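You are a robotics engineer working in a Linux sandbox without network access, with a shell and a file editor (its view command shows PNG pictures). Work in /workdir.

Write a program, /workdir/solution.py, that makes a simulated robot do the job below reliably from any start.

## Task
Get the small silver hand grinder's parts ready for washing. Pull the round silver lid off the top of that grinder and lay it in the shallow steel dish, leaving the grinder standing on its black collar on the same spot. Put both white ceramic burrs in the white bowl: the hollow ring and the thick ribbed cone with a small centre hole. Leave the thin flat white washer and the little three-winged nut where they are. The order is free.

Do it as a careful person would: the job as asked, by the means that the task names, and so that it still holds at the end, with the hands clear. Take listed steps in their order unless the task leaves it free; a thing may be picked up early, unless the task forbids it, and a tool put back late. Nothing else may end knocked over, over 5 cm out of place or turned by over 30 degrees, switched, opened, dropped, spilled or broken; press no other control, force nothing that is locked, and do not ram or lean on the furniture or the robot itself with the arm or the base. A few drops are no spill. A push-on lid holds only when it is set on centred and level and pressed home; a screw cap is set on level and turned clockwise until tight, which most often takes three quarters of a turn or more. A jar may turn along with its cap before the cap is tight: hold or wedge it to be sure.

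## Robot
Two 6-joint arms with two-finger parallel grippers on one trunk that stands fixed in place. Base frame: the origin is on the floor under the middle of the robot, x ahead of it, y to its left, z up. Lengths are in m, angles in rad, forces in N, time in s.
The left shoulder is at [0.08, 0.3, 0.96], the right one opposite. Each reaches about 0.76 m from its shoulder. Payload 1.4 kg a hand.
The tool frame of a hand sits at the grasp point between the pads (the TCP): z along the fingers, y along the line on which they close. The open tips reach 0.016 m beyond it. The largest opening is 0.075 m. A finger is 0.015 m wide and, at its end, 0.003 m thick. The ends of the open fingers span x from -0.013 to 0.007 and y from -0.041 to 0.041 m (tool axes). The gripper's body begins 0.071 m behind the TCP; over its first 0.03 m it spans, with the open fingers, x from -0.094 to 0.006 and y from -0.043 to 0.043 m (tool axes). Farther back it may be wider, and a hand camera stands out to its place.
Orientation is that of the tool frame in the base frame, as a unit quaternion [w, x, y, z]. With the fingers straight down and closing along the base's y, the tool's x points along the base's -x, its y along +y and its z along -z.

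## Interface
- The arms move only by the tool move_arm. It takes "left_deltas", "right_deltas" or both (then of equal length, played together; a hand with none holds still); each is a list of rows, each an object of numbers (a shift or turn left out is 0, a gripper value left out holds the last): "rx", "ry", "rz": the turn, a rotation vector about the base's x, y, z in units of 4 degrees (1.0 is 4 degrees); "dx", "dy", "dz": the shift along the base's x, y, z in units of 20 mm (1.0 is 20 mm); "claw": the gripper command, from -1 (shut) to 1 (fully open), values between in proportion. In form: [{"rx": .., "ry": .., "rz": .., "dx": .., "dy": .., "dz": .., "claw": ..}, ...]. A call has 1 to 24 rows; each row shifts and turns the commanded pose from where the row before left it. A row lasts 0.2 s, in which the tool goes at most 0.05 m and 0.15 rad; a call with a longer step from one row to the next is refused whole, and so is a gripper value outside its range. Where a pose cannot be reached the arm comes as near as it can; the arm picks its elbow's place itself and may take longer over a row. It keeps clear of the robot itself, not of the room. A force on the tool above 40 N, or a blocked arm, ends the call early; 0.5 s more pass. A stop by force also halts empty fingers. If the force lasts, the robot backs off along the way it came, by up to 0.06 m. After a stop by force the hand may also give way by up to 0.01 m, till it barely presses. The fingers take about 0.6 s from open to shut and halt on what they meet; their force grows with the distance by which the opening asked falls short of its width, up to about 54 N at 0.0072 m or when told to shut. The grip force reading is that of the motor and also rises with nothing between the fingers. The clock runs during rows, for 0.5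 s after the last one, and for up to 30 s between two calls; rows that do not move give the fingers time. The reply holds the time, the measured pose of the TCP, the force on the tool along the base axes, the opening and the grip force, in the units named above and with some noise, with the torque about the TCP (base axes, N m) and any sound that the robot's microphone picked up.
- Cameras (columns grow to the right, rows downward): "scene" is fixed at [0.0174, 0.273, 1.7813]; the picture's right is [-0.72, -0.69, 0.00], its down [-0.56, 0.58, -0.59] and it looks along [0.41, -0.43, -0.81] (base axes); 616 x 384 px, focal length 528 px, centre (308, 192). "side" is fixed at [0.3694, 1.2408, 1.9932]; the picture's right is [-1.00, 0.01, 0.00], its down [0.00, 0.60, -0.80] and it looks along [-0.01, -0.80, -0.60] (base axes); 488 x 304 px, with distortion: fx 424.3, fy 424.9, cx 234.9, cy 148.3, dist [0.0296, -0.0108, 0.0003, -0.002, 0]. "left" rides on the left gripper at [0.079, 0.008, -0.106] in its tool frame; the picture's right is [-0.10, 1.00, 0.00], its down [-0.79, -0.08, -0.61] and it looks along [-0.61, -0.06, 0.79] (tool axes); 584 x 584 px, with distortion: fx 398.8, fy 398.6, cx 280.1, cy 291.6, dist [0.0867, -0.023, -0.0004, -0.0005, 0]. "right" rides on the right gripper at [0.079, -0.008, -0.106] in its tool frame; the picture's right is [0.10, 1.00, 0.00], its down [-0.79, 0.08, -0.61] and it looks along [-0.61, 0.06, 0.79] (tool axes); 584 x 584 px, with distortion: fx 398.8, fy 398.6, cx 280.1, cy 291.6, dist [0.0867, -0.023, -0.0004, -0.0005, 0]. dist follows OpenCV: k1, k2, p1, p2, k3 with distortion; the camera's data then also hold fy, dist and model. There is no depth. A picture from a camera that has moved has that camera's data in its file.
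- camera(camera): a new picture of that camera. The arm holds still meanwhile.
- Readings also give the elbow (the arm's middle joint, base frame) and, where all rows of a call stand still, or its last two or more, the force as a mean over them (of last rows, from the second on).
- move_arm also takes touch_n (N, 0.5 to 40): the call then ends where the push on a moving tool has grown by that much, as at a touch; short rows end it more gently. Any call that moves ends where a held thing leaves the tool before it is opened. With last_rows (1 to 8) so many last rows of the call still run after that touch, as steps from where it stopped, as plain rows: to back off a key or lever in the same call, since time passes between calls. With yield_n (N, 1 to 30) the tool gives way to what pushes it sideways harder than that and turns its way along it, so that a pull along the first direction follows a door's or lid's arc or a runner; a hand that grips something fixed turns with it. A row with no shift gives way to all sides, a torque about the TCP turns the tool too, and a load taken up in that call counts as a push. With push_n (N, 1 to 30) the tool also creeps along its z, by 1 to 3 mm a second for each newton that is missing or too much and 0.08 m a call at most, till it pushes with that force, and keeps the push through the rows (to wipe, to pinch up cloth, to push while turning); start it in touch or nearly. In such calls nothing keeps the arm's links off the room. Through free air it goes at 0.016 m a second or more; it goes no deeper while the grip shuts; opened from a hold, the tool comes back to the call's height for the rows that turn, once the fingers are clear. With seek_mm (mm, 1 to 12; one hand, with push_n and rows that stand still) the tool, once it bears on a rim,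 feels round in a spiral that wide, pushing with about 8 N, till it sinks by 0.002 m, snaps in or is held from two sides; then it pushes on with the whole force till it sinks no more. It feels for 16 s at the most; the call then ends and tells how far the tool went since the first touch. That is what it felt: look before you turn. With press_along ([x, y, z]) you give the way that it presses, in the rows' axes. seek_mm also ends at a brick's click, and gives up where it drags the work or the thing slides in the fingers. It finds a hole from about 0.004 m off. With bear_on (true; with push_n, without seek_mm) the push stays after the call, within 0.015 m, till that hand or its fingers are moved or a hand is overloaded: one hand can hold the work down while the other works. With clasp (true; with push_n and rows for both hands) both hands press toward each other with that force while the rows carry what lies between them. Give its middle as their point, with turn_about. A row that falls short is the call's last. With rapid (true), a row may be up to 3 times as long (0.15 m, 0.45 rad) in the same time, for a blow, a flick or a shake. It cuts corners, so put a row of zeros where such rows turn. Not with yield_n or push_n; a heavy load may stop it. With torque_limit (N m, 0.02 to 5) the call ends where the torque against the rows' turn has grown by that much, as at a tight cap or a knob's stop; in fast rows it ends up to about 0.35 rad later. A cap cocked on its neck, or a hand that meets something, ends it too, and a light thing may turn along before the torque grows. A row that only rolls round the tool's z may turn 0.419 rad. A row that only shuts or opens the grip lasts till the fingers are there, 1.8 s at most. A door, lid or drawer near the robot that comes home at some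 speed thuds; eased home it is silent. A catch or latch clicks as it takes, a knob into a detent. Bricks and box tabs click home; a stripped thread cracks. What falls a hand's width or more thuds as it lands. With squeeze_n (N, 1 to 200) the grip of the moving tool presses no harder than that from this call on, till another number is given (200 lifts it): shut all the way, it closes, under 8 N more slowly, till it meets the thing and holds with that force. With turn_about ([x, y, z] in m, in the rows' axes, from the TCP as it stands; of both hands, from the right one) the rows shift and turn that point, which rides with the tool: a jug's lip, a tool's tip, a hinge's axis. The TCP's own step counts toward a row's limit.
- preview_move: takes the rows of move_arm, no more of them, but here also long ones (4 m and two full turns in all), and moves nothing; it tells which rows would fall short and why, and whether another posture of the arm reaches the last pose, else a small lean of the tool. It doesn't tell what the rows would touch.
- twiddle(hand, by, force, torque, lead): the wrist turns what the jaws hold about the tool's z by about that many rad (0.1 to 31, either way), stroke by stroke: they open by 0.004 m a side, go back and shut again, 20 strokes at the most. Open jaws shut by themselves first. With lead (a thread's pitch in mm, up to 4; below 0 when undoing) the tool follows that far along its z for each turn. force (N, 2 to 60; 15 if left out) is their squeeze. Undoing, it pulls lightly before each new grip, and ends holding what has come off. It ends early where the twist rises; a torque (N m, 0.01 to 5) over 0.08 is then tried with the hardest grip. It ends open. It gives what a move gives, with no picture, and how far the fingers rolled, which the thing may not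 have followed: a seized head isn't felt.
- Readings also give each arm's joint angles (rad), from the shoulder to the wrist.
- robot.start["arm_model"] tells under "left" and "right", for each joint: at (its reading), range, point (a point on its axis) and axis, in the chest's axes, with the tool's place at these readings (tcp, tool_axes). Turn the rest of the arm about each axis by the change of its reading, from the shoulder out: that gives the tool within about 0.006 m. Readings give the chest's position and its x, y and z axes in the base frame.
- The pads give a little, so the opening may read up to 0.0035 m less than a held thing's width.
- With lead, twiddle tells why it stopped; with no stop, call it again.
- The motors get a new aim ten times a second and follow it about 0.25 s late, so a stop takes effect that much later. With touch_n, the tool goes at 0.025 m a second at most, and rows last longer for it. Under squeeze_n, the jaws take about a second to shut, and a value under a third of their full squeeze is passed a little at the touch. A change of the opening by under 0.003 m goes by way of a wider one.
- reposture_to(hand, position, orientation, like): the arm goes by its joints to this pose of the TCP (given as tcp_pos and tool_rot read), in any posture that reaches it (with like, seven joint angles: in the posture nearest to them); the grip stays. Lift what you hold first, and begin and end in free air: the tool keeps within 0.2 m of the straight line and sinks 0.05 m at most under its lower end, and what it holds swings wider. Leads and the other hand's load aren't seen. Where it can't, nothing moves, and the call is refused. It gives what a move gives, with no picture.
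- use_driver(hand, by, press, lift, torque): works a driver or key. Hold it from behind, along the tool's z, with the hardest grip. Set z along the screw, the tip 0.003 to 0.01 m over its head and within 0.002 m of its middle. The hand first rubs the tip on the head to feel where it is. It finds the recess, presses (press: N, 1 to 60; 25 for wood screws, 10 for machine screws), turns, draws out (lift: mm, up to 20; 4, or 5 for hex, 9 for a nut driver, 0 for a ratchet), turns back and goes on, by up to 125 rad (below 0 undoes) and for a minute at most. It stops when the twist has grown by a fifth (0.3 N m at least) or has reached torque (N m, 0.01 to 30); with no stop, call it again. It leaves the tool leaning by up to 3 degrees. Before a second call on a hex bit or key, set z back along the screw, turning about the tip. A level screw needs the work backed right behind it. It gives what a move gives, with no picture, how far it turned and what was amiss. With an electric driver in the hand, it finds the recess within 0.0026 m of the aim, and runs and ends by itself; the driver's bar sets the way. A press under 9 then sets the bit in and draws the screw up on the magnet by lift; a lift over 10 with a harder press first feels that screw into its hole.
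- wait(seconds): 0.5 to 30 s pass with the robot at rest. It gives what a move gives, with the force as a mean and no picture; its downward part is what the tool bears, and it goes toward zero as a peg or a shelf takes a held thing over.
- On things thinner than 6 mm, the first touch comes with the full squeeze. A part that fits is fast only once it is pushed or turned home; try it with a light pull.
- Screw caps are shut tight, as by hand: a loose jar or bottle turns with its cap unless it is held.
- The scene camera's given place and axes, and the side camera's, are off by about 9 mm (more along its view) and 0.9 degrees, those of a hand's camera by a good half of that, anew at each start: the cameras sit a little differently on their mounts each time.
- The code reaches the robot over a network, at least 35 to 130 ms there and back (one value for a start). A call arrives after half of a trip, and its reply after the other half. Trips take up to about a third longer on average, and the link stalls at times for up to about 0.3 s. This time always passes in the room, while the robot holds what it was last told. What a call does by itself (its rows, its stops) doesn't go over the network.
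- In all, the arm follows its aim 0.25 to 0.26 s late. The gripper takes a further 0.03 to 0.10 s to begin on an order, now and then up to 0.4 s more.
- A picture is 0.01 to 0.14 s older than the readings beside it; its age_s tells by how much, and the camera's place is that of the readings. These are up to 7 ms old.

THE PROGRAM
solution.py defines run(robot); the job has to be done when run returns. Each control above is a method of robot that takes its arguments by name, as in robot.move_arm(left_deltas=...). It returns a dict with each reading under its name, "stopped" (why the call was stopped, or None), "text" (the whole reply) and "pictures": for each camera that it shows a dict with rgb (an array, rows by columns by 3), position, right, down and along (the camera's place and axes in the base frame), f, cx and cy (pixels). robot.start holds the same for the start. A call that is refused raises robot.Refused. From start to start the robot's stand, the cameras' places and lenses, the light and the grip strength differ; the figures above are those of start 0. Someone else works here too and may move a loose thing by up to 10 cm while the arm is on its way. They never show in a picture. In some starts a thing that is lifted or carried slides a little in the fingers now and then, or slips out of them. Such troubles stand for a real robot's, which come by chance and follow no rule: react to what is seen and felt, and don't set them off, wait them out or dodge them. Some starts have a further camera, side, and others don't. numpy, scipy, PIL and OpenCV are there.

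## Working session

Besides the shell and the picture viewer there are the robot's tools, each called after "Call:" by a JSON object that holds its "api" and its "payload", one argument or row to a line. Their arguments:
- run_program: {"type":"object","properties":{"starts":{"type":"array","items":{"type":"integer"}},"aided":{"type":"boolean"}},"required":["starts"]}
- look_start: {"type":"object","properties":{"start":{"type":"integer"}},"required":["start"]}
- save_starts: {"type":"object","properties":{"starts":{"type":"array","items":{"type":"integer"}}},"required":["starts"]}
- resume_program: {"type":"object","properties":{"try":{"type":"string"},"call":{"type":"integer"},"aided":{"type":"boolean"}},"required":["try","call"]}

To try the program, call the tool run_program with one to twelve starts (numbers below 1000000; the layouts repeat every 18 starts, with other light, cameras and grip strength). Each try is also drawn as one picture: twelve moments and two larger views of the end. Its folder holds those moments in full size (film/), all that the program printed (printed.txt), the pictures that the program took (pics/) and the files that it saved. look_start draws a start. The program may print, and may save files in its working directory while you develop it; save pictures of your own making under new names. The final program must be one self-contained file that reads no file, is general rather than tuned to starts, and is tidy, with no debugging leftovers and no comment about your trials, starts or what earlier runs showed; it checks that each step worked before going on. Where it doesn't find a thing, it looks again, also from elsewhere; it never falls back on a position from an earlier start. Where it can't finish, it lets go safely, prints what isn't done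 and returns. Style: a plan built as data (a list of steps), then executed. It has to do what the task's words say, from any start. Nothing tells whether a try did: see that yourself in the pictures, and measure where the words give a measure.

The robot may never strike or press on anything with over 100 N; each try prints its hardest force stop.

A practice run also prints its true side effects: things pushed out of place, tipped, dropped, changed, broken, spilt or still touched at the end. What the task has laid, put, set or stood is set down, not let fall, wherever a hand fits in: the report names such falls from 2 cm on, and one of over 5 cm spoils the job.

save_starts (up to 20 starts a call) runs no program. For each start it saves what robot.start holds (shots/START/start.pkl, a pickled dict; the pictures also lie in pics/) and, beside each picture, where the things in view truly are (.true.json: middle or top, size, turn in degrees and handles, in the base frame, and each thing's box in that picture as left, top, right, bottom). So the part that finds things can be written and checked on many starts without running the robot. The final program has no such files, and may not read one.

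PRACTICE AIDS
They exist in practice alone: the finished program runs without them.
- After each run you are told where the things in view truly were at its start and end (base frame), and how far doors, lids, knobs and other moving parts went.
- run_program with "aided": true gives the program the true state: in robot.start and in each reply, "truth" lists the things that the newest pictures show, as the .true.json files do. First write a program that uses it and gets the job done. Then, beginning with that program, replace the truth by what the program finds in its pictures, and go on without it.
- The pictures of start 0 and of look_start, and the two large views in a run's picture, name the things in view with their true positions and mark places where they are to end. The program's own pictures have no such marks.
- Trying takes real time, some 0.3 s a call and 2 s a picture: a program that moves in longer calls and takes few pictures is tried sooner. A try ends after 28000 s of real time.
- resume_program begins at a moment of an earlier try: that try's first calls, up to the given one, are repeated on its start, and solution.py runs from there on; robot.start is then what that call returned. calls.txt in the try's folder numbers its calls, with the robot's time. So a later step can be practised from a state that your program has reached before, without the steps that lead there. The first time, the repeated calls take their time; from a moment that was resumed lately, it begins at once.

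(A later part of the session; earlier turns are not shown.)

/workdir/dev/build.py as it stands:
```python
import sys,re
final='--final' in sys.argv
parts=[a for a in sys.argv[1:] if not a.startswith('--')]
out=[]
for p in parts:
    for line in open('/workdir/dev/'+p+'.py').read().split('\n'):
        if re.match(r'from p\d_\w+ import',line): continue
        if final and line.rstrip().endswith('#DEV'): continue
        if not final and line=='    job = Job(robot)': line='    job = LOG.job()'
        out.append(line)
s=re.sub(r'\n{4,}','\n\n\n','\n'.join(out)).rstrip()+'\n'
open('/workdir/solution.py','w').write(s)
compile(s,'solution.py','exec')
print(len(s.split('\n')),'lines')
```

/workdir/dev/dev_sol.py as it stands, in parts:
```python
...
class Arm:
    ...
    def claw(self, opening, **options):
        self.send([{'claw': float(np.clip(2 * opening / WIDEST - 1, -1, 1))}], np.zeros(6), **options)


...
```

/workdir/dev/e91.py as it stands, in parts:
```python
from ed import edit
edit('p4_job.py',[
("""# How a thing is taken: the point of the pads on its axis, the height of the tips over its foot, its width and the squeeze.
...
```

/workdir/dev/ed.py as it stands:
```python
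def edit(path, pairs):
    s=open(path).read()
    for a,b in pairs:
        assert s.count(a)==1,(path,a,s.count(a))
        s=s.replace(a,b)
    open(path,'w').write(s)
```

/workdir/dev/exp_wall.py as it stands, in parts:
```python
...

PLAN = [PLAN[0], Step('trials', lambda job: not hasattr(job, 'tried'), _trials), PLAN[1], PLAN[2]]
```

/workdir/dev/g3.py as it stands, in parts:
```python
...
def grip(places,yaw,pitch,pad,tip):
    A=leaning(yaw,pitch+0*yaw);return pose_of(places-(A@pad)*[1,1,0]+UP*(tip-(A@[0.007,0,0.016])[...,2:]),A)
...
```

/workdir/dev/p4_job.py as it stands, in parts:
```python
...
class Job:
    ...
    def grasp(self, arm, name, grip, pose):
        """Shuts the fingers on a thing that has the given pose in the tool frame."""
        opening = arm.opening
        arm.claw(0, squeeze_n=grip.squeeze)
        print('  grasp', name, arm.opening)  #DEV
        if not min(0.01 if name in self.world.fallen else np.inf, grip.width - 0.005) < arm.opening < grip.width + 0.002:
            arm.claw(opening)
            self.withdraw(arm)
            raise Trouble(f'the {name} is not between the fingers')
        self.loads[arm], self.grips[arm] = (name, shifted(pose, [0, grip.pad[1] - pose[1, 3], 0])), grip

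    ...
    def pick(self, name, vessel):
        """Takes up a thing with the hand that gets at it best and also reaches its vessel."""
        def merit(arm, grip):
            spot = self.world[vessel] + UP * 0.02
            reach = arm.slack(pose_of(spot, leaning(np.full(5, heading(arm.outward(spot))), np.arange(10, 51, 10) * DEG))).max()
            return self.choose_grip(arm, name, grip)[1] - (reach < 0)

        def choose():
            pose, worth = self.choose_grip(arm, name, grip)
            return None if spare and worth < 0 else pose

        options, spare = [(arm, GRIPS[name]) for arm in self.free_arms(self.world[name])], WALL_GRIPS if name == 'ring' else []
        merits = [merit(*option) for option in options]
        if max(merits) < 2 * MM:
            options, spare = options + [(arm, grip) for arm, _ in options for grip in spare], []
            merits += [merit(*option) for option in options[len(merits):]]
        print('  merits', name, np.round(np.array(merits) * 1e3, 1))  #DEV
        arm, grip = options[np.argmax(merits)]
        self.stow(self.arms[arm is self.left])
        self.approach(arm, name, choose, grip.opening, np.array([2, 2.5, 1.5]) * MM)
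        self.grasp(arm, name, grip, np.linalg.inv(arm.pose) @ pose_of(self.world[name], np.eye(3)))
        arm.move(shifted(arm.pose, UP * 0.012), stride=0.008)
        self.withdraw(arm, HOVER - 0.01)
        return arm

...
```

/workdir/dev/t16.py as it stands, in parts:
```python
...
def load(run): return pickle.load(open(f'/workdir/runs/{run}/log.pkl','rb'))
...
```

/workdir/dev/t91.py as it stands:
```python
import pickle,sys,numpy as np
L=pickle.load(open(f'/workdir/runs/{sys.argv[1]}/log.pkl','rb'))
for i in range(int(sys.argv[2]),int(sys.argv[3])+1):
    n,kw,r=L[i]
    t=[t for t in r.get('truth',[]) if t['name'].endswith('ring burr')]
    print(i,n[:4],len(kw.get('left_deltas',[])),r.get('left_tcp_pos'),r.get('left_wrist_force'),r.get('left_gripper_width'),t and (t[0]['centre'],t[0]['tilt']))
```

```bash
cd /workdir; python3 dev/t91.py 056_start62 21 27; python3 - <<'EOF'
import pickle,numpy as np
L=pickle.load(open('/workdir/runs/056_start62/log.pkl','rb'))
print(L[26][2]['text'][:300]); print(L[24][2].get('left_gripper_force'),L[25][2].get('left_gripper_force'))
L=pickle.load(open('/workdir/runs/056_start63/log.pkl','rb'))
last=None
for i,(n,kw,r) in enumerate(L):
    t=[t for t in r.get('truth',[]) if t['name'].endswith('bowl')]
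    if t and t[0]['centre']!=last: last=t[0]['centre']; print(i,n,len(kw.get('left_deltas',[])),last,r.get('left_tcp_pos'),r.get('left_gripper_width'))
EOF
awk '$1>=66 && $1<=110' runs/056_start63/trace.txt | grep "goal\|settle\|grasp\|STEP" | cut -c1-110
```

```text
21 came 0 None None None ([0.55, 0.13, 0.907], 0)
22 move 7 [0.5516, 0.1483, 0.9137] [-5.0, 2.3, -0.1] 0.0217 ([0.55, 0.13, 0.907], 0)
23 wait 0 [0.5516, 0.1482, 0.9138] [-5.3, 0.8, -0.2] 0.0217 ([0.55, 0.13, 0.907], 0)
24 move 1 [0.5556, 0.1472, 0.9165] [-0.9, 0.0, 1.0] 0.0059 ([0.552, 0.129, 0.908], 1)
25 move 3 [0.55, 0.1486, 0.9211] [0.5, 0.9, -2.7] 0.0059 ([0.546, 0.13, 0.911], 3)
26 move 8 [0.5169, 0.1631, 0.9661] [-1.6, -0.7, -0.1] 0.0 ([0.535, 0.134, 0.907], 0)
27 wait 0 [0.5169, 0.1631, 0.9661] [-2.2, 0.2, -0.8] 0.0 ([0.535, 0.134, 0.907], 0)
time_s: 53.4
left_tcp_pos: [0.5169, 0.1631, 0.9661]
left_tool_rot: [0.33, 0.193, 0.92, -0.084]
left_wrist_force: [-1.6, -0.7, -0.1]
left_moment: [0.03, 0.04, -0.03]
left_gripper_width: 0.0
left_gripper_force: 42.3
left_joint angles: [0.257, 0.342, 0.0, 1.585, 0.529, 1.445, -0.11]
left_elbow: [0.1651
19.4 19.5
0 start 0 [0.53, 0.03, 0.929] [0.3053, 0.3019, 0.8837] 0.075
56 move_arm 8 [0.529, 0.03, 0.929] [0.5783, 0.1154, 0.9729] 0.0075
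112 move_arm 8 [0.517, 0.032, 0.929] [0.5974, 0.0687, 0.9551] 0.0267
 66 STEP put the ring burr in the bowl T141
 66   goal ring [0.591 0.082 0.922] yaw -60 pitch 46
 71   settle 1 [2.9 1.6 3. ]
 83   settle 9 [-1.8 -1.1 -0.4]
 84   grasp ring 0.0061
 86   goal bowl [0.544 0.032 0.943] yaw -31 pitch 30
 91   settle 2 [1.5 0.6 1.8]
 96   settle 3 [ 1.7 -0.2  1.5]
100 STEP put the cone burr in the bowl T205
100   goal cone [0.64  0.039 0.92 ] yaw -16 pitch 42
105   settle 1 [ 0.1 -0.   1.2]
109   settle 1 [-0.1 -0.1 -1.3]
110   grasp cone 0.0267
```

```bash
cd /workdir/dev; sed -i 's/, PLAN\[1\], PLAN\[2\]\]/, PLAN[1]]/' exp_wall.py; python3 build.py p1_vision p2_world p3_arm p4_job exp_wall logger
```

```text
1792 lines
```

Call:
{"api": "run_program", "payload": {
  "starts": [62,64,65,66,67],
  "aided": true
}}

```text
start 62: the program ran to its end; ended at 196 s after 89 calls; force stops 0; side effects: none; picture: runs/057_start62/film.png
truly, at the start (base frame, m): small coffee grinder middle [0.58, -0.07, 0.961], turned 90.0 degrees; small grinder cone burr middle [0.59, 0.05, 0.908], turned 90.0 degrees; white cupping bowl middle [0.48, 0.03, 0.929], turned 90.0 degrees; small grinder ring burr middle [0.55, 0.13, 0.907], turned 90.0 degrees; small grinder catch cup middle [0.465, -0.296, 0.926], turned 90.0 degrees; steel parts dish middle [0.51, -0.19, 0.912], turned 90.0 degrees; small grinder lid middle [0.58, -0.07, 1.0], turned 90.0 degrees; coffee press middle [0.49, 0.63, 0.986], turned 110.0 degrees; dark roast jar lid middle [0.45, -0.64, 0.996], turned 90.0 degrees; plunger middle [0.499, 0.605, 1.023], turned 110.0 degrees
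truly, at the end (base frame, m): small coffee grinder middle [0.58, -0.07, 0.961], turned 90.0 degrees; small grinder cone burr middle [0.59, 0.05, 0.908], turned 90.0 degrees; white cupping bowl middle [0.48, 0.03, 0.929], turned 90.0 degrees; small grinder ring burr middle [0.478, 0.032, 0.914], turned 53.0 degrees; small grinder catch cup middle [0.465, -0.296, 0.926], turned 90.0 degrees; steel parts dish middle [0.51, -0.19, 0.912], turned 90.0 degrees; small grinder lid middle [0.58, -0.07, 1.0], turned 90.0 degrees; plunger middle [0.499, 0.605, 1.023], turned 110.0 degrees; coffee press middle [0.49, 0.63, 0.986], turned 110.0 degrees; dark roast jar lid middle [0.45, -0.64, 0.996], turned 90.0 degrees
truly, parts that move: small grinder crank knob turns from 0 (shut) to 360 (open) degrees: -0 at the start, -0 to -0 on the way, -0 at the end

start 64: the program ran to its end; ended at 212 s after 97 calls; force stops 0; side effects: none; picture: runs/057_start64/film.png
truly, at the start (base frame, m): small coffee grinder middle [0.58, -0.07, 0.961], turned 90.0 degrees; small grinder cone burr middle [0.59, 0.05, 0.908], turned 90.0 degrees; white cupping bowl middle [0.48, 0.03, 0.929], turned 90.0 degrees; small grinder ring burr middle [0.55, 0.13, 0.907], turned 90.0 degrees; small grinder catch cup middle [0.465, -0.296, 0.926], turned 90.0 degrees; steel parts dish middle [0.51, -0.19, 0.912], turned 90.0 degrees; small grinder shaft middle [0.58, -0.07, 0.945], turned to -0.0 degrees (shut 0.0, open 360.0); small grinder lid middle [0.58, -0.07, 1.0], turned 90.0 degrees; dark roast jar middle [0.45, -0.64, 0.947], turned 90.0 degrees; coffee press middle [0.49, 0.63, 0.986], turned 110.0 degrees; dark roast jar lid middle [0.45, -0.64,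 0.996], turned 90.0 degrees; plunger middle [0.499, 0.605, 1.023], turned 110.0 degrees
truly, at the end (base frame, m): small coffee grinder middle [0.58, -0.07, 0.961], turned 90.0 degrees; small grinder cone burr middle [0.59, 0.05, 0.908], turned 90.0 degrees; white cupping bowl middle [0.48, 0.03, 0.929], turned 90.0 degrees; small grinder ring burr middle [0.484, 0.034, 0.914], turned 47.0 degrees; small grinder catch cup middle [0.465, -0.296, 0.926], turned 90.0 degrees; steel parts dish middle [0.51, -0.19, 0.912], turned 90.0 degrees; small grinder lid middle [0.58, -0.07, 1.0], turned 90.0 degrees; plunger middle [0.499, 0.605, 1.023], turned 110.0 degrees; coffee press middle [0.49, 0.63, 0.986], turned 110.0 degrees; dark roast jar lid middle [0.45, -0.64, 0.996], turned 90.0 degrees
truly, parts that move: small grinder shaft turns from 0 (shut) to 360 (open) degrees: -0 at the start, -0 to -0 on the way, -0 at the end; small grinder crank knob turns from 0 (shut) to 360 (open) degrees: -0 at the start, -0 to -0 on the way, -0 at the end

start 65: the program ran to its end; ended at 183 s after 78 calls; force stops 0; side effects: none; picture: runs/057_start65/film.png
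truly, at the start (base frame, m): small coffee grinder middle [0.63, -0.07, 0.961], turned 90.0 degrees; small grinder cone burr middle [0.64, 0.05, 0.908], turned 90.0 degrees; white cupping bowl middle [0.53, 0.03, 0.929], turned 90.0 degrees; small grinder ring burr middle [0.6, 0.13, 0.907], turned 90.0 degrees; small grinder catch cup middle [0.515, -0.296, 0.926], turned 90.0 degrees; steel parts dish middle [0.56, -0.19, 0.912], turned 90.0 degrees; dark roast jar middle [0.5, -0.64, 0.947], turned 90.0 degrees; coffee press middle [0.54, 0.63, 0.986], turned 110.0 degrees; dark roast jar lid middle [0.5, -0.64, 0.996], turned 90.0 degrees; small grinder lid middle [0.63, -0.07, 1.0], turned 90.0 degrees; plunger middle [0.549, 0.605, 1.023], turned 110.0 degrees
truly, at the end (base frame, m): small coffee grinder middle [0.63, -0.07, 0.961], turned 90.0 degrees; small grinder cone burr middle [0.64, 0.05, 0.908], turned 90.0 degrees; white cupping bowl middle [0.53, 0.03, 0.929], turned 90.0 degrees; small grinder ring burr middle [0.531, 0.031, 0.914], turned 72.0 degrees; small grinder catch cup middle [0.515, -0.296, 0.926], turned 90.0 degrees; steel parts dish middle [0.56, -0.19, 0.912], turned 90.0 degrees; small grinder lid middle [0.63, -0.07, 1.0], turned 90.0 degrees; plunger middle [0.549, 0.605, 1.023], turned 110.0 degrees
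truly, parts that move: small grinder crank knob turns from 0 (shut) to 360 (open) degrees: -0 at the start, -0 to -0 on the way, -0 at the end

start 66: the program ran to its end; ended at 200 s after 91 calls; force stops 0; side effects: none; picture: runs/057_start66/film.png
truly, at the start (base frame, m): small coffee grinder middle [0.58, -0.07, 0.961], turned 90.0 degrees; small grinder cone burr middle [0.59, 0.05, 0.908], turned 90.0 degrees; white cupping bowl middle [0.48, 0.03, 0.929], turned 90.0 degrees; small grinder ring burr middle [0.55, 0.13, 0.907], turned 90.0 degrees; small grinder catch cup middle [0.465, -0.296, 0.926], turned 90.0 degrees; steel parts dish middle [0.51, -0.19, 0.912], turned 90.0 degrees; dark roast jar middle [0.45, -0.64, 0.947], turned 90.0 degrees; small grinder lid middle [0.58, -0.07, 1.0], turned 90.0 degrees; coffee press middle [0.49, 0.63, 0.986], turned 110.0 degrees; dark roast jar lid middle [0.45, -0.64, 0.996], turned 90.0 degrees; plunger middle [0.499, 0.605, 1.023], turned 110.0 degrees
truly, at the end (base frame, m): small coffee grinder middle [0.58, -0.07, 0.961], turned 90.0 degrees; small grinder cone burr middle [0.59, 0.05, 0.908], turned 90.0 degrees; white cupping bowl middle [0.48, 0.03, 0.929], turned 90.0 degrees; small grinder ring burr middle [0.482, 0.029, 0.914], turned 41.0 degrees; small grinder catch cup middle [0.465, -0.296, 0.926], turned 90.0 degrees; steel parts dish middle [0.51, -0.19, 0.912], turned 90.0 degrees; small grinder lid middle [0.58, -0.07, 1.0], turned 90.0 degrees; plunger middle [0.499, 0.605, 1.023], turned 110.0 degrees; coffee press middle [0.49, 0.63, 0.986], turned 110.0 degrees; dark roast jar lid middle [0.45, -0.64, 0.996], turned 90.0 degrees
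truly, parts that move: small grinder crank knob turns from 0 (shut) to 360 (open) degrees: -0 at the start, -0 to -0 on the way, -0 at the end

start 67: the program ran to its end; ended at 153 s after 87 calls; force stops 0; side effects: none; picture: runs/057_start67/film.png
truly, at the start (base frame, m): small coffee grinder middle [0.63, -0.07, 0.961], turned 90.0 degrees; small grinder cone burr middle [0.64, 0.05, 0.908], turned 90.0 degrees; white cupping bowl middle [0.53, 0.03, 0.929], turned 90.0 degrees; small grinder ring burr middle [0.6, 0.13, 0.907], turned 90.0 degrees; small grinder catch cup middle [0.515, -0.296, 0.926], turned 90.0 degrees; steel parts dish middle [0.56, -0.19, 0.912], turned 90.0 degrees; dark roast jar middle [0.5, -0.64, 0.947], turned 90.0 degrees; coffee press middle [0.54, 0.63, 0.986], turned 110.0 degrees; dark roast jar lid middle [0.5, -0.64, 0.996], turned 90.0 degrees; small grinder lid middle [0.63, -0.07, 1.0], turned 90.0 degrees; plunger middle [0.549, 0.605, 1.023], turned 110.0 degrees
truly, at the end (base frame, m): small coffee grinder middle [0.63, -0.07, 0.961], turned 90.0 degrees; small grinder cone burr middle [0.64, 0.05, 0.908], turned 90.0 degrees; white cupping bowl middle [0.528, 0.03, 0.929], turned 90.0 degrees; small grinder ring burr middle [0.525, 0.03, 0.914], turned 86.0 degrees; small grinder catch cup middle [0.515, -0.296, 0.926], turned 90.0 degrees; steel parts dish middle [0.56, -0.19, 0.912], turned 90.0 degrees; small grinder lid middle [0.63, -0.07, 1.0], turned 90.0 degrees; plunger middle [0.549, 0.605, 1.023], turned 110.0 degrees
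truly, parts that move: small grinder crank knob turns from 0 (shut) to 360 (open) degrees: -0 at the start, -0 to -0 on the way, -0 at the end
```

```bash
cd /workdir; cp dev/final_053.py solution.py; for r in runs/057_*; do echo == $r; grep "PUSHED\|LIFTED\|Trouble\|merits\|grasp\|BLOCKED\|Error\|Not done\|mark" $r/trace.txt | cut -c1-120; done
```

```text
== runs/057_start62
 24   grasp ring 0.0073
 26   LIFTED ([0.512, 0.145, 0.961], 2)
 33   PUSHED to [0.518 0.086 0.9  ] ([0.518, 0.089, 0.907], 0) ([0.48, 0.03, 0.929], 0)
 36   merits ring [-0.6 -inf  0.8  8.8 -inf -8.3]
 44   grasp ring 0.0084
 46   LIFTED ([0.498, 0.098, 0.976], 3)
 53   PUSHED to [0.524 0.079 0.9  ] ([0.528, 0.084, 0.907], 0) ([0.48, 0.03, 0.929], 0)
 56   merits ring [-2.  -inf -0.6 11.5 -inf -inf]
 72   grasp ring 0.0059
 86    mark 0.5
== runs/057_start64
 34   grasp ring 0.0079
 36   LIFTED ([0.495, 0.237, 0.963], 1)
 43   PUSHED to [0.543 0.063 0.9  ] ([0.543, 0.07, 0.907], 0) ([0.48, 0.03, 0.929], 0)
 46   merits ring [-6.7 -inf -4.3 12.7 -inf -inf]
 59   grasp ring 0.0043
 61   LIFTED ([0.521, 0.101, 0.963], 5)
 68   PUSHED to [0.54  0.066 0.903] ([0.537, 0.083, 0.907], 0) ([0.48, 0.03, 0.929], 0)
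 71   merits ring [-3.4 -inf -1.4 13.7 -inf -inf]
 82   grasp ring 0.0077
 94    mark 0.48
== runs/057_start65
 22   grasp ring 0.0068
 24   LIFTED ([0.561, 0.144, 0.958], 2)
 31   PUSHED to [0.581 0.069 0.9  ] ([0.583, 0.082, 0.907], 0) ([0.53, 0.03, 0.929], 0)
 34   merits ring [-7.8 -inf -4.  10.3 -inf -inf]
 45 Trouble: the left hand does not come to rest at the ring.
 49   merits ring [-7.8 -inf -3.7 10.9 -inf -inf]
 63   grasp ring 0.008
 75    mark 0.35
== runs/057_start66
 30   grasp ring 0.0062
 32   LIFTED ([0.485, 0.22, 0.961], 1)
 39   PUSHED to [0.532 0.073 0.9  ] ([0.533, 0.076, 0.907], 0) ([0.48, 0.03, 0.929], 0)
 42   merits ring [-8.4 -inf -5.   8.9 -inf -inf]
 52   grasp ring 0.0062
 54   LIFTED ([0.509, 0.115, 0.956], 3)
 61   PUSHED to [0.527 0.085 0.901] ([0.523, 0.093, 0.907], 0) ([0.48, 0.03, 0.929], 0)
 64   merits ring [ 0.5 -inf  3.  14.1 -inf -8.1]
 77   grasp ring 0.0059
 88    mark 0.38
== runs/057_start67
 24   grasp ring 0.0067
 26 Trouble: the ring has slipped from the left hand.
 34   merits ring [ 19. -inf]
 66   grasp ring 0.037
 84    mark 0.34
```

```bash
cd /workdir; python3 dev/t91.py 057_start67 22 26;  awk '$1>=34 && $1<=63' runs/057_start65/trace.txt | grep "goal\|settle\|grasp\|STEP\|look\|BLOCK" | cut -c1-125; echo; awk '$1>=14 && $1<=66' runs/057_start67/trace.txt | grep "goal\|settle\|grasp\|STEP\|look\|BLOCK" | cut -c1-125
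```

```text
22 move 2 [0.5995, 0.1438, 0.9336] [-3.3, 0.9, -0.6] 0.0217 ([0.6, 0.13, 0.907], 0)
23 wait 0 [0.5995, 0.1437, 0.9336] [-2.6, 1.0, -0.1] 0.0217 ([0.6, 0.13, 0.907], 0)
24 move 1 [0.5997, 0.1437, 0.9336] [1.6, -0.3, 1.7] 0.0067 ([0.6, 0.129, 0.908], 1)
25 move 3 [0.599, 0.1439, 0.942] [-1.3, 1.0, -2.3] 0.0067 ([0.599, 0.129, 0.915], 2)
26 move 8 [0.562, 0.158, 0.9851] [-0.4, 0.0, -0.8] 0.0 ([0.578, 0.133, 0.907], 0)
 34 look l -0.2 -8.8 -8.3 0.2 4.3 -1.1 | cup 0.93/0 (-7 -7) cone 0.86/0 (-4 -10) ring 0.81/0 (-3 -11) bowl 0.73/0 (-3 -9) dis
 34   goal ring [0.589 0.084 0.921] yaw -48 pitch 28
 37 look l -1.3 -3.0 -11.3 0.8 4.3 -1.3 | cone 0.91/1 (-4 -11) ring 0.87/0 (-3 -11) bowl 0.83/0 (-3 -9) wash 0.74/1 (-5 -12) 
 37   goal ring [0.592 0.083 0.92 ] yaw -66 pitch 43
 39 look l -0.5 -9.3 -9.7 1.0 4.5 -1.1 | cone 0.89/2 (-4 -10) ring 0.85/0 (-3 -11) bowl 0.84/1 (-4 -9) wash 0.67/2 (-8 -7) gr
 39   goal ring [0.589 0.084 0.921] yaw -48 pitch 28
 41 look l -6.4 -1.3 -19.5 1.8 6.1 -0.8 | bowl 0.86/9 (-3 -9) ring 0.86/2 (-3 -11) cone 0.78/0 (-3 -10) dish 0.71/2 (-6 -9) w
 41   goal ring [0.592 0.083 0.92 ] yaw -66 pitch 43
 43 look l 0.8 -9.5 -9.3 0.7 4.2 -0.9 | cone 0.91/11 (-3 -10) bowl 0.83/2 (-3 -9) ring 0.80/1 (-3 -11) wash 0.70/2 (-8 -6) gr
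 43   goal ring [0.589 0.084 0.921] yaw -48 pitch 28
 45 look l -5.7 -1.7 -19.2 1.5 6.0 -0.7 | ring 0.85/10 (-3 -11) bowl 0.84/1 (-3 -9) cone 0.76/0 (-3 -10) dish 0.71/2 (-5 -9) 
 49 look l -0.3 -8.4 -7.5 0.4 4.3 -1.1 | cup 0.92/3 (-7 -8) cone 0.83/2 (-3 -11) ring 0.82/0 (-3 -11) bowl 0.72/3 (-3 -9) gri
 49 STEP put the ring burr in the bowl T118
 49   goal ring [0.589 0.084 0.921] yaw -48 pitch 28
 52 look l -3.5 -2.7 -12.3 1.1 4.4 -1.1 | ring 0.89/1 (-3 -11) dish 0.80/1 (-6 -9) wash 0.69/1 (-5 -11) cone 0.68/1 (-3 -11) 
 52   goal ring [0.592 0.082 0.921] yaw -66 pitch 40
 54 look l -0.4 -8.9 -7.8 0.9 4.0 -0.9 | cone 0.91/3 (-3 -10) ring 0.85/0 (-3 -11) bowl 0.77/0 (-3 -9) wash 0.68/1 (-7 -7) gr
 56   settle 1 [ 0.9 -0.7  2.2]
 57 look l 0.6 -6.7 -10.1 0.9 4.4 -1.0 | bowl 0.84/1 (-3 -9) ring 0.83/3 (-3 -11) cone 0.73/0 (-3 -11) wash 0.61/1 (-9 -6) gr
 62   settle 3 [ 0.6 -0.2 -1. ]
 63   grasp ring 0.008

 14 look r -0.2 -3.8 7.6 0.7 -0.7 1.2 | cone 0.80/1 (2 -1) cup 0.81/1 (-2 -5) ring 0.84/0* (1 1) dish 0.73/4 (-2 -3) bowl 0.5
 14 look r 0.2 -1.3 1.9 0.6 -1.1 1.0 | dish 0.91/1 (-2 -3) cup 0.73/6 (-3 -4) ring 0.62/0 (1 -1) bowl 0.43/1 (0 -3) t23
 14 STEP trials T15
 14   goal ring [0.602 0.146 0.921] yaw -25 pitch 42
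 17 look l 2.5 1.9 -10.6 3.6 3.3 -0.9 | cone 0.86/1 (-1 -1) ring 0.77/0 (-0 -0) bowl 0.40/0 (-1 -2) grin 0.64/19 (-1 -3) t25
 18   settle 0 [-1.7 -0.3 -1.5]
 19 look l 2.3 1.3 -11.5 3.5 3.4 -0.5 | cone 0.90/1 (-2 -1) ring 0.73/0 (-1 -1) bowl 0.42/1 (-1 -2) grin 0.48/1 (-2 -2) t27
 23   settle 2 [ 1.7 -0.2  1.3]
 24   grasp ring 0.0067
 30 look l 1.4 1.1 -7.1 2.8 3.2 -1.0 | cup 0.88/1 (-4 -3) cone 0.87/1 (-2 -1) bowl 0.71/0 (-1 -2) dish 0.68/1 (-4 -1) grin 0.
 30 STEP put the ring burr in the bowl T64
 33 look l 1.8 3.3 -9.3 3.5 2.6 -1.3 | cone 0.82/0 (-2 -2) ring 0.91/1* (-0 -2) bowl 0.68/1 (-1 -2) grin 0.38/1 (-2 -2) t31
 34   goal ring [0.576 0.131 0.92 ] yaw -24 pitch 25
 37 look l -0.3 1.9 -9.4 3.7 3.0 -1.1 | ring 0.88/0 (-0 -1) cone 0.88/1 (-2 -1) grin 0.72/1 (-2 -2) bowl 0.60/0 (-2 -1) t33
 38   settle 0 [0.2 0.6 0.5]
 39 look l -1.8 0.3 -9.2 3.6 2.9 -0.8 | ring 0.83/1 (-1 -1) bowl 0.46/3 (-2 -1) cone 0.31/0 (-2 -0) t35
 50   settle 9 [0.8 0.  4.7]
 51   goal ring [0.575 0.133 0.92 ] yaw -24 pitch 25
 53 look l -1.6 -0.8 -9.7 3.6 2.9 -1.0 | ring 0.86/0 (-1 -1) bowl 0.61/1 (-2 -1) grin 0.68/0 (-2 -1) cone 0.58/1 (-3 -1) t36
 54   settle 0 [-1.1 -0.9 -1.3]
 55 look l -0.4 0.8 -9.2 3.5 2.9 -1.2 | ring 0.82/1 (-1 -1) bowl 0.50/0 (-2 -1) t38
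 65   settle 8 [-0.6 -0.3  0.6]
 66   grasp ring 0.037
```

```bash
cd /workdir/dev; cat > e92.py <<'EOF'
from ed import edit
edit('p4_job.py',[
("""        opening = arm.opening
        arm.claw(0, squeeze_n=grip.squeeze)
""","""        opening, least = arm.opening, grip.width - 0.005
        arm.claw(0, squeeze_n=grip.squeeze)
"""),
("min(0.01 if name in self.world.fallen else np.inf, grip.width - 0.005) < arm.opening","(min(least, 0.01) if name in self.world.fallen else least) < arm.opening"),
('''        """Takes up a thing with the hand that gets at it best and also reaches its vessel."""
''','''        """Takes up a thing with the hand that gets at it best and also reaches its vessel.
        Spare grips are tried where there is hardly room for the usual one."""
'''),
])
EOF
python3 e92.py && python3 build.py p1_vision p2_world p3_arm p4_job logger && cp ../solution.py dev_sol.py && python3 build.py --final p1_vision p2_world p3_arm p4_job && cp ../solution.py final_058.py; diff final_053.py final_058.py | grep '^>' ; python3 -m pyflakes ../solution.py 2>&1 | head; grep -n "GAP\|loosened\|LOG\|#DEV" ../solution.py
```

```text
1740 lines
1557 lines
> # How a thing is taken: the point of the tool frame on its axis, the height of the tips over its foot, its width,
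> # the openings with which the fingers come to it and let it go, and their squeeze.
> Grip = namedtuple('Grip', 'pad tips width opening loose squeeze')
> GRIPS = {'ring': Grip(np.array([1, 0, 7]) * MM, 3 * MM, 38 * MM, 52 * MM, 46 * MM, 20),
>          'cone': Grip(np.array([1, 0, 7]) * MM, 3 * MM, 28 * MM, 42 * MM, 46 * MM, 20),    # let go wide of a ring under it
>          'lid': Grip(np.array([1, 0, 7]) * MM, 3 * MM, 47 * MM, 61 * MM, 54 * MM, 25),
>          'grinder': Grip(np.array([1, 0, 11]) * MM, 45 * MM, 46.5 * MM, WIDEST, WIDEST, 200)}
> # Where the fingers do not fit round the ring, they take its wall, with one of them in its hole.
> WALL_GRIPS = [Grip(np.array([1, side, 10]) * MM, 4 * MM, 8 * MM, 22 * MM, 18 * MM, 20) for side in (15.5, -15.5)]
> PULL_GRIP = GRIPS['lid']._replace(pad=np.array([7, 0, 12]) * MM, tips=LID_FOOT + 6.5 * MM, squeeze=200)    # lower, it pinches the body
>         self.grips = {}         # for a hand, the grip with which it took that
>             if arm.opening < min(self.grips[arm].width / 3, 0.008):
>     def choose_grip(self, arm, name, grip):
>         foot = self.world[name]
>             pose, merit = cheapest(poses, costs, lambda poses: self.way_in(arm, poses, grip.opening, [name]), 0.02)
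>         return cheapest(pose_of(place, axes), costs, lambda poses: self.way_in(arm, poses, self.grips[arm].loose), 0.007)
>         opening, least = arm.opening, grip.width - 0.005
>         if not (min(least, 0.01) if name in self.world.fallen else least) < arm.opening < grip.width + 0.002:
>         self.loads[arm], self.grips[arm] = (name, shifted(pose, [0, grip.pad[1] - pose[1, 3], 0])), grip
>         """Takes up a thing with the hand that gets at it best and also reaches its vessel.
>         Spare grips are tried where there is hardly room for the usual one."""
>         def merit(arm, grip):
>             return self.choose_grip(arm, name, grip)[1] - (reach < 0)
>         def choose():
>             pose, worth = self.choose_grip(arm, name, grip)
>             return None if spare and worth < 0 else pose
> 
>         options, spare = [(arm, GRIPS[name]) for arm in self.free_arms(self.world[name])], WALL_GRIPS if name == 'ring' else []
>         merits = [merit(*option) for option in options]
>         if max(merits) < 2 * MM:
>             options, spare = options + [(arm, grip) for arm, _ in options for grip in spare], []
>             merits += [merit(*option) for option in options[len(merits):]]
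>         arm, grip = options[np.argmax(merits)]
>         self.approach(arm, name, choose, grip.opening, np.array([2, 2.5, 1.5]) * MM)
>                 self.release(arm, self.grips[arm].loose)
>         self.release(arm, self.grips[arm].loose)
>         holder, arm, opening = self.left, self.right, PULL_GRIP.opening
python3.13: No module named pyflakes
```

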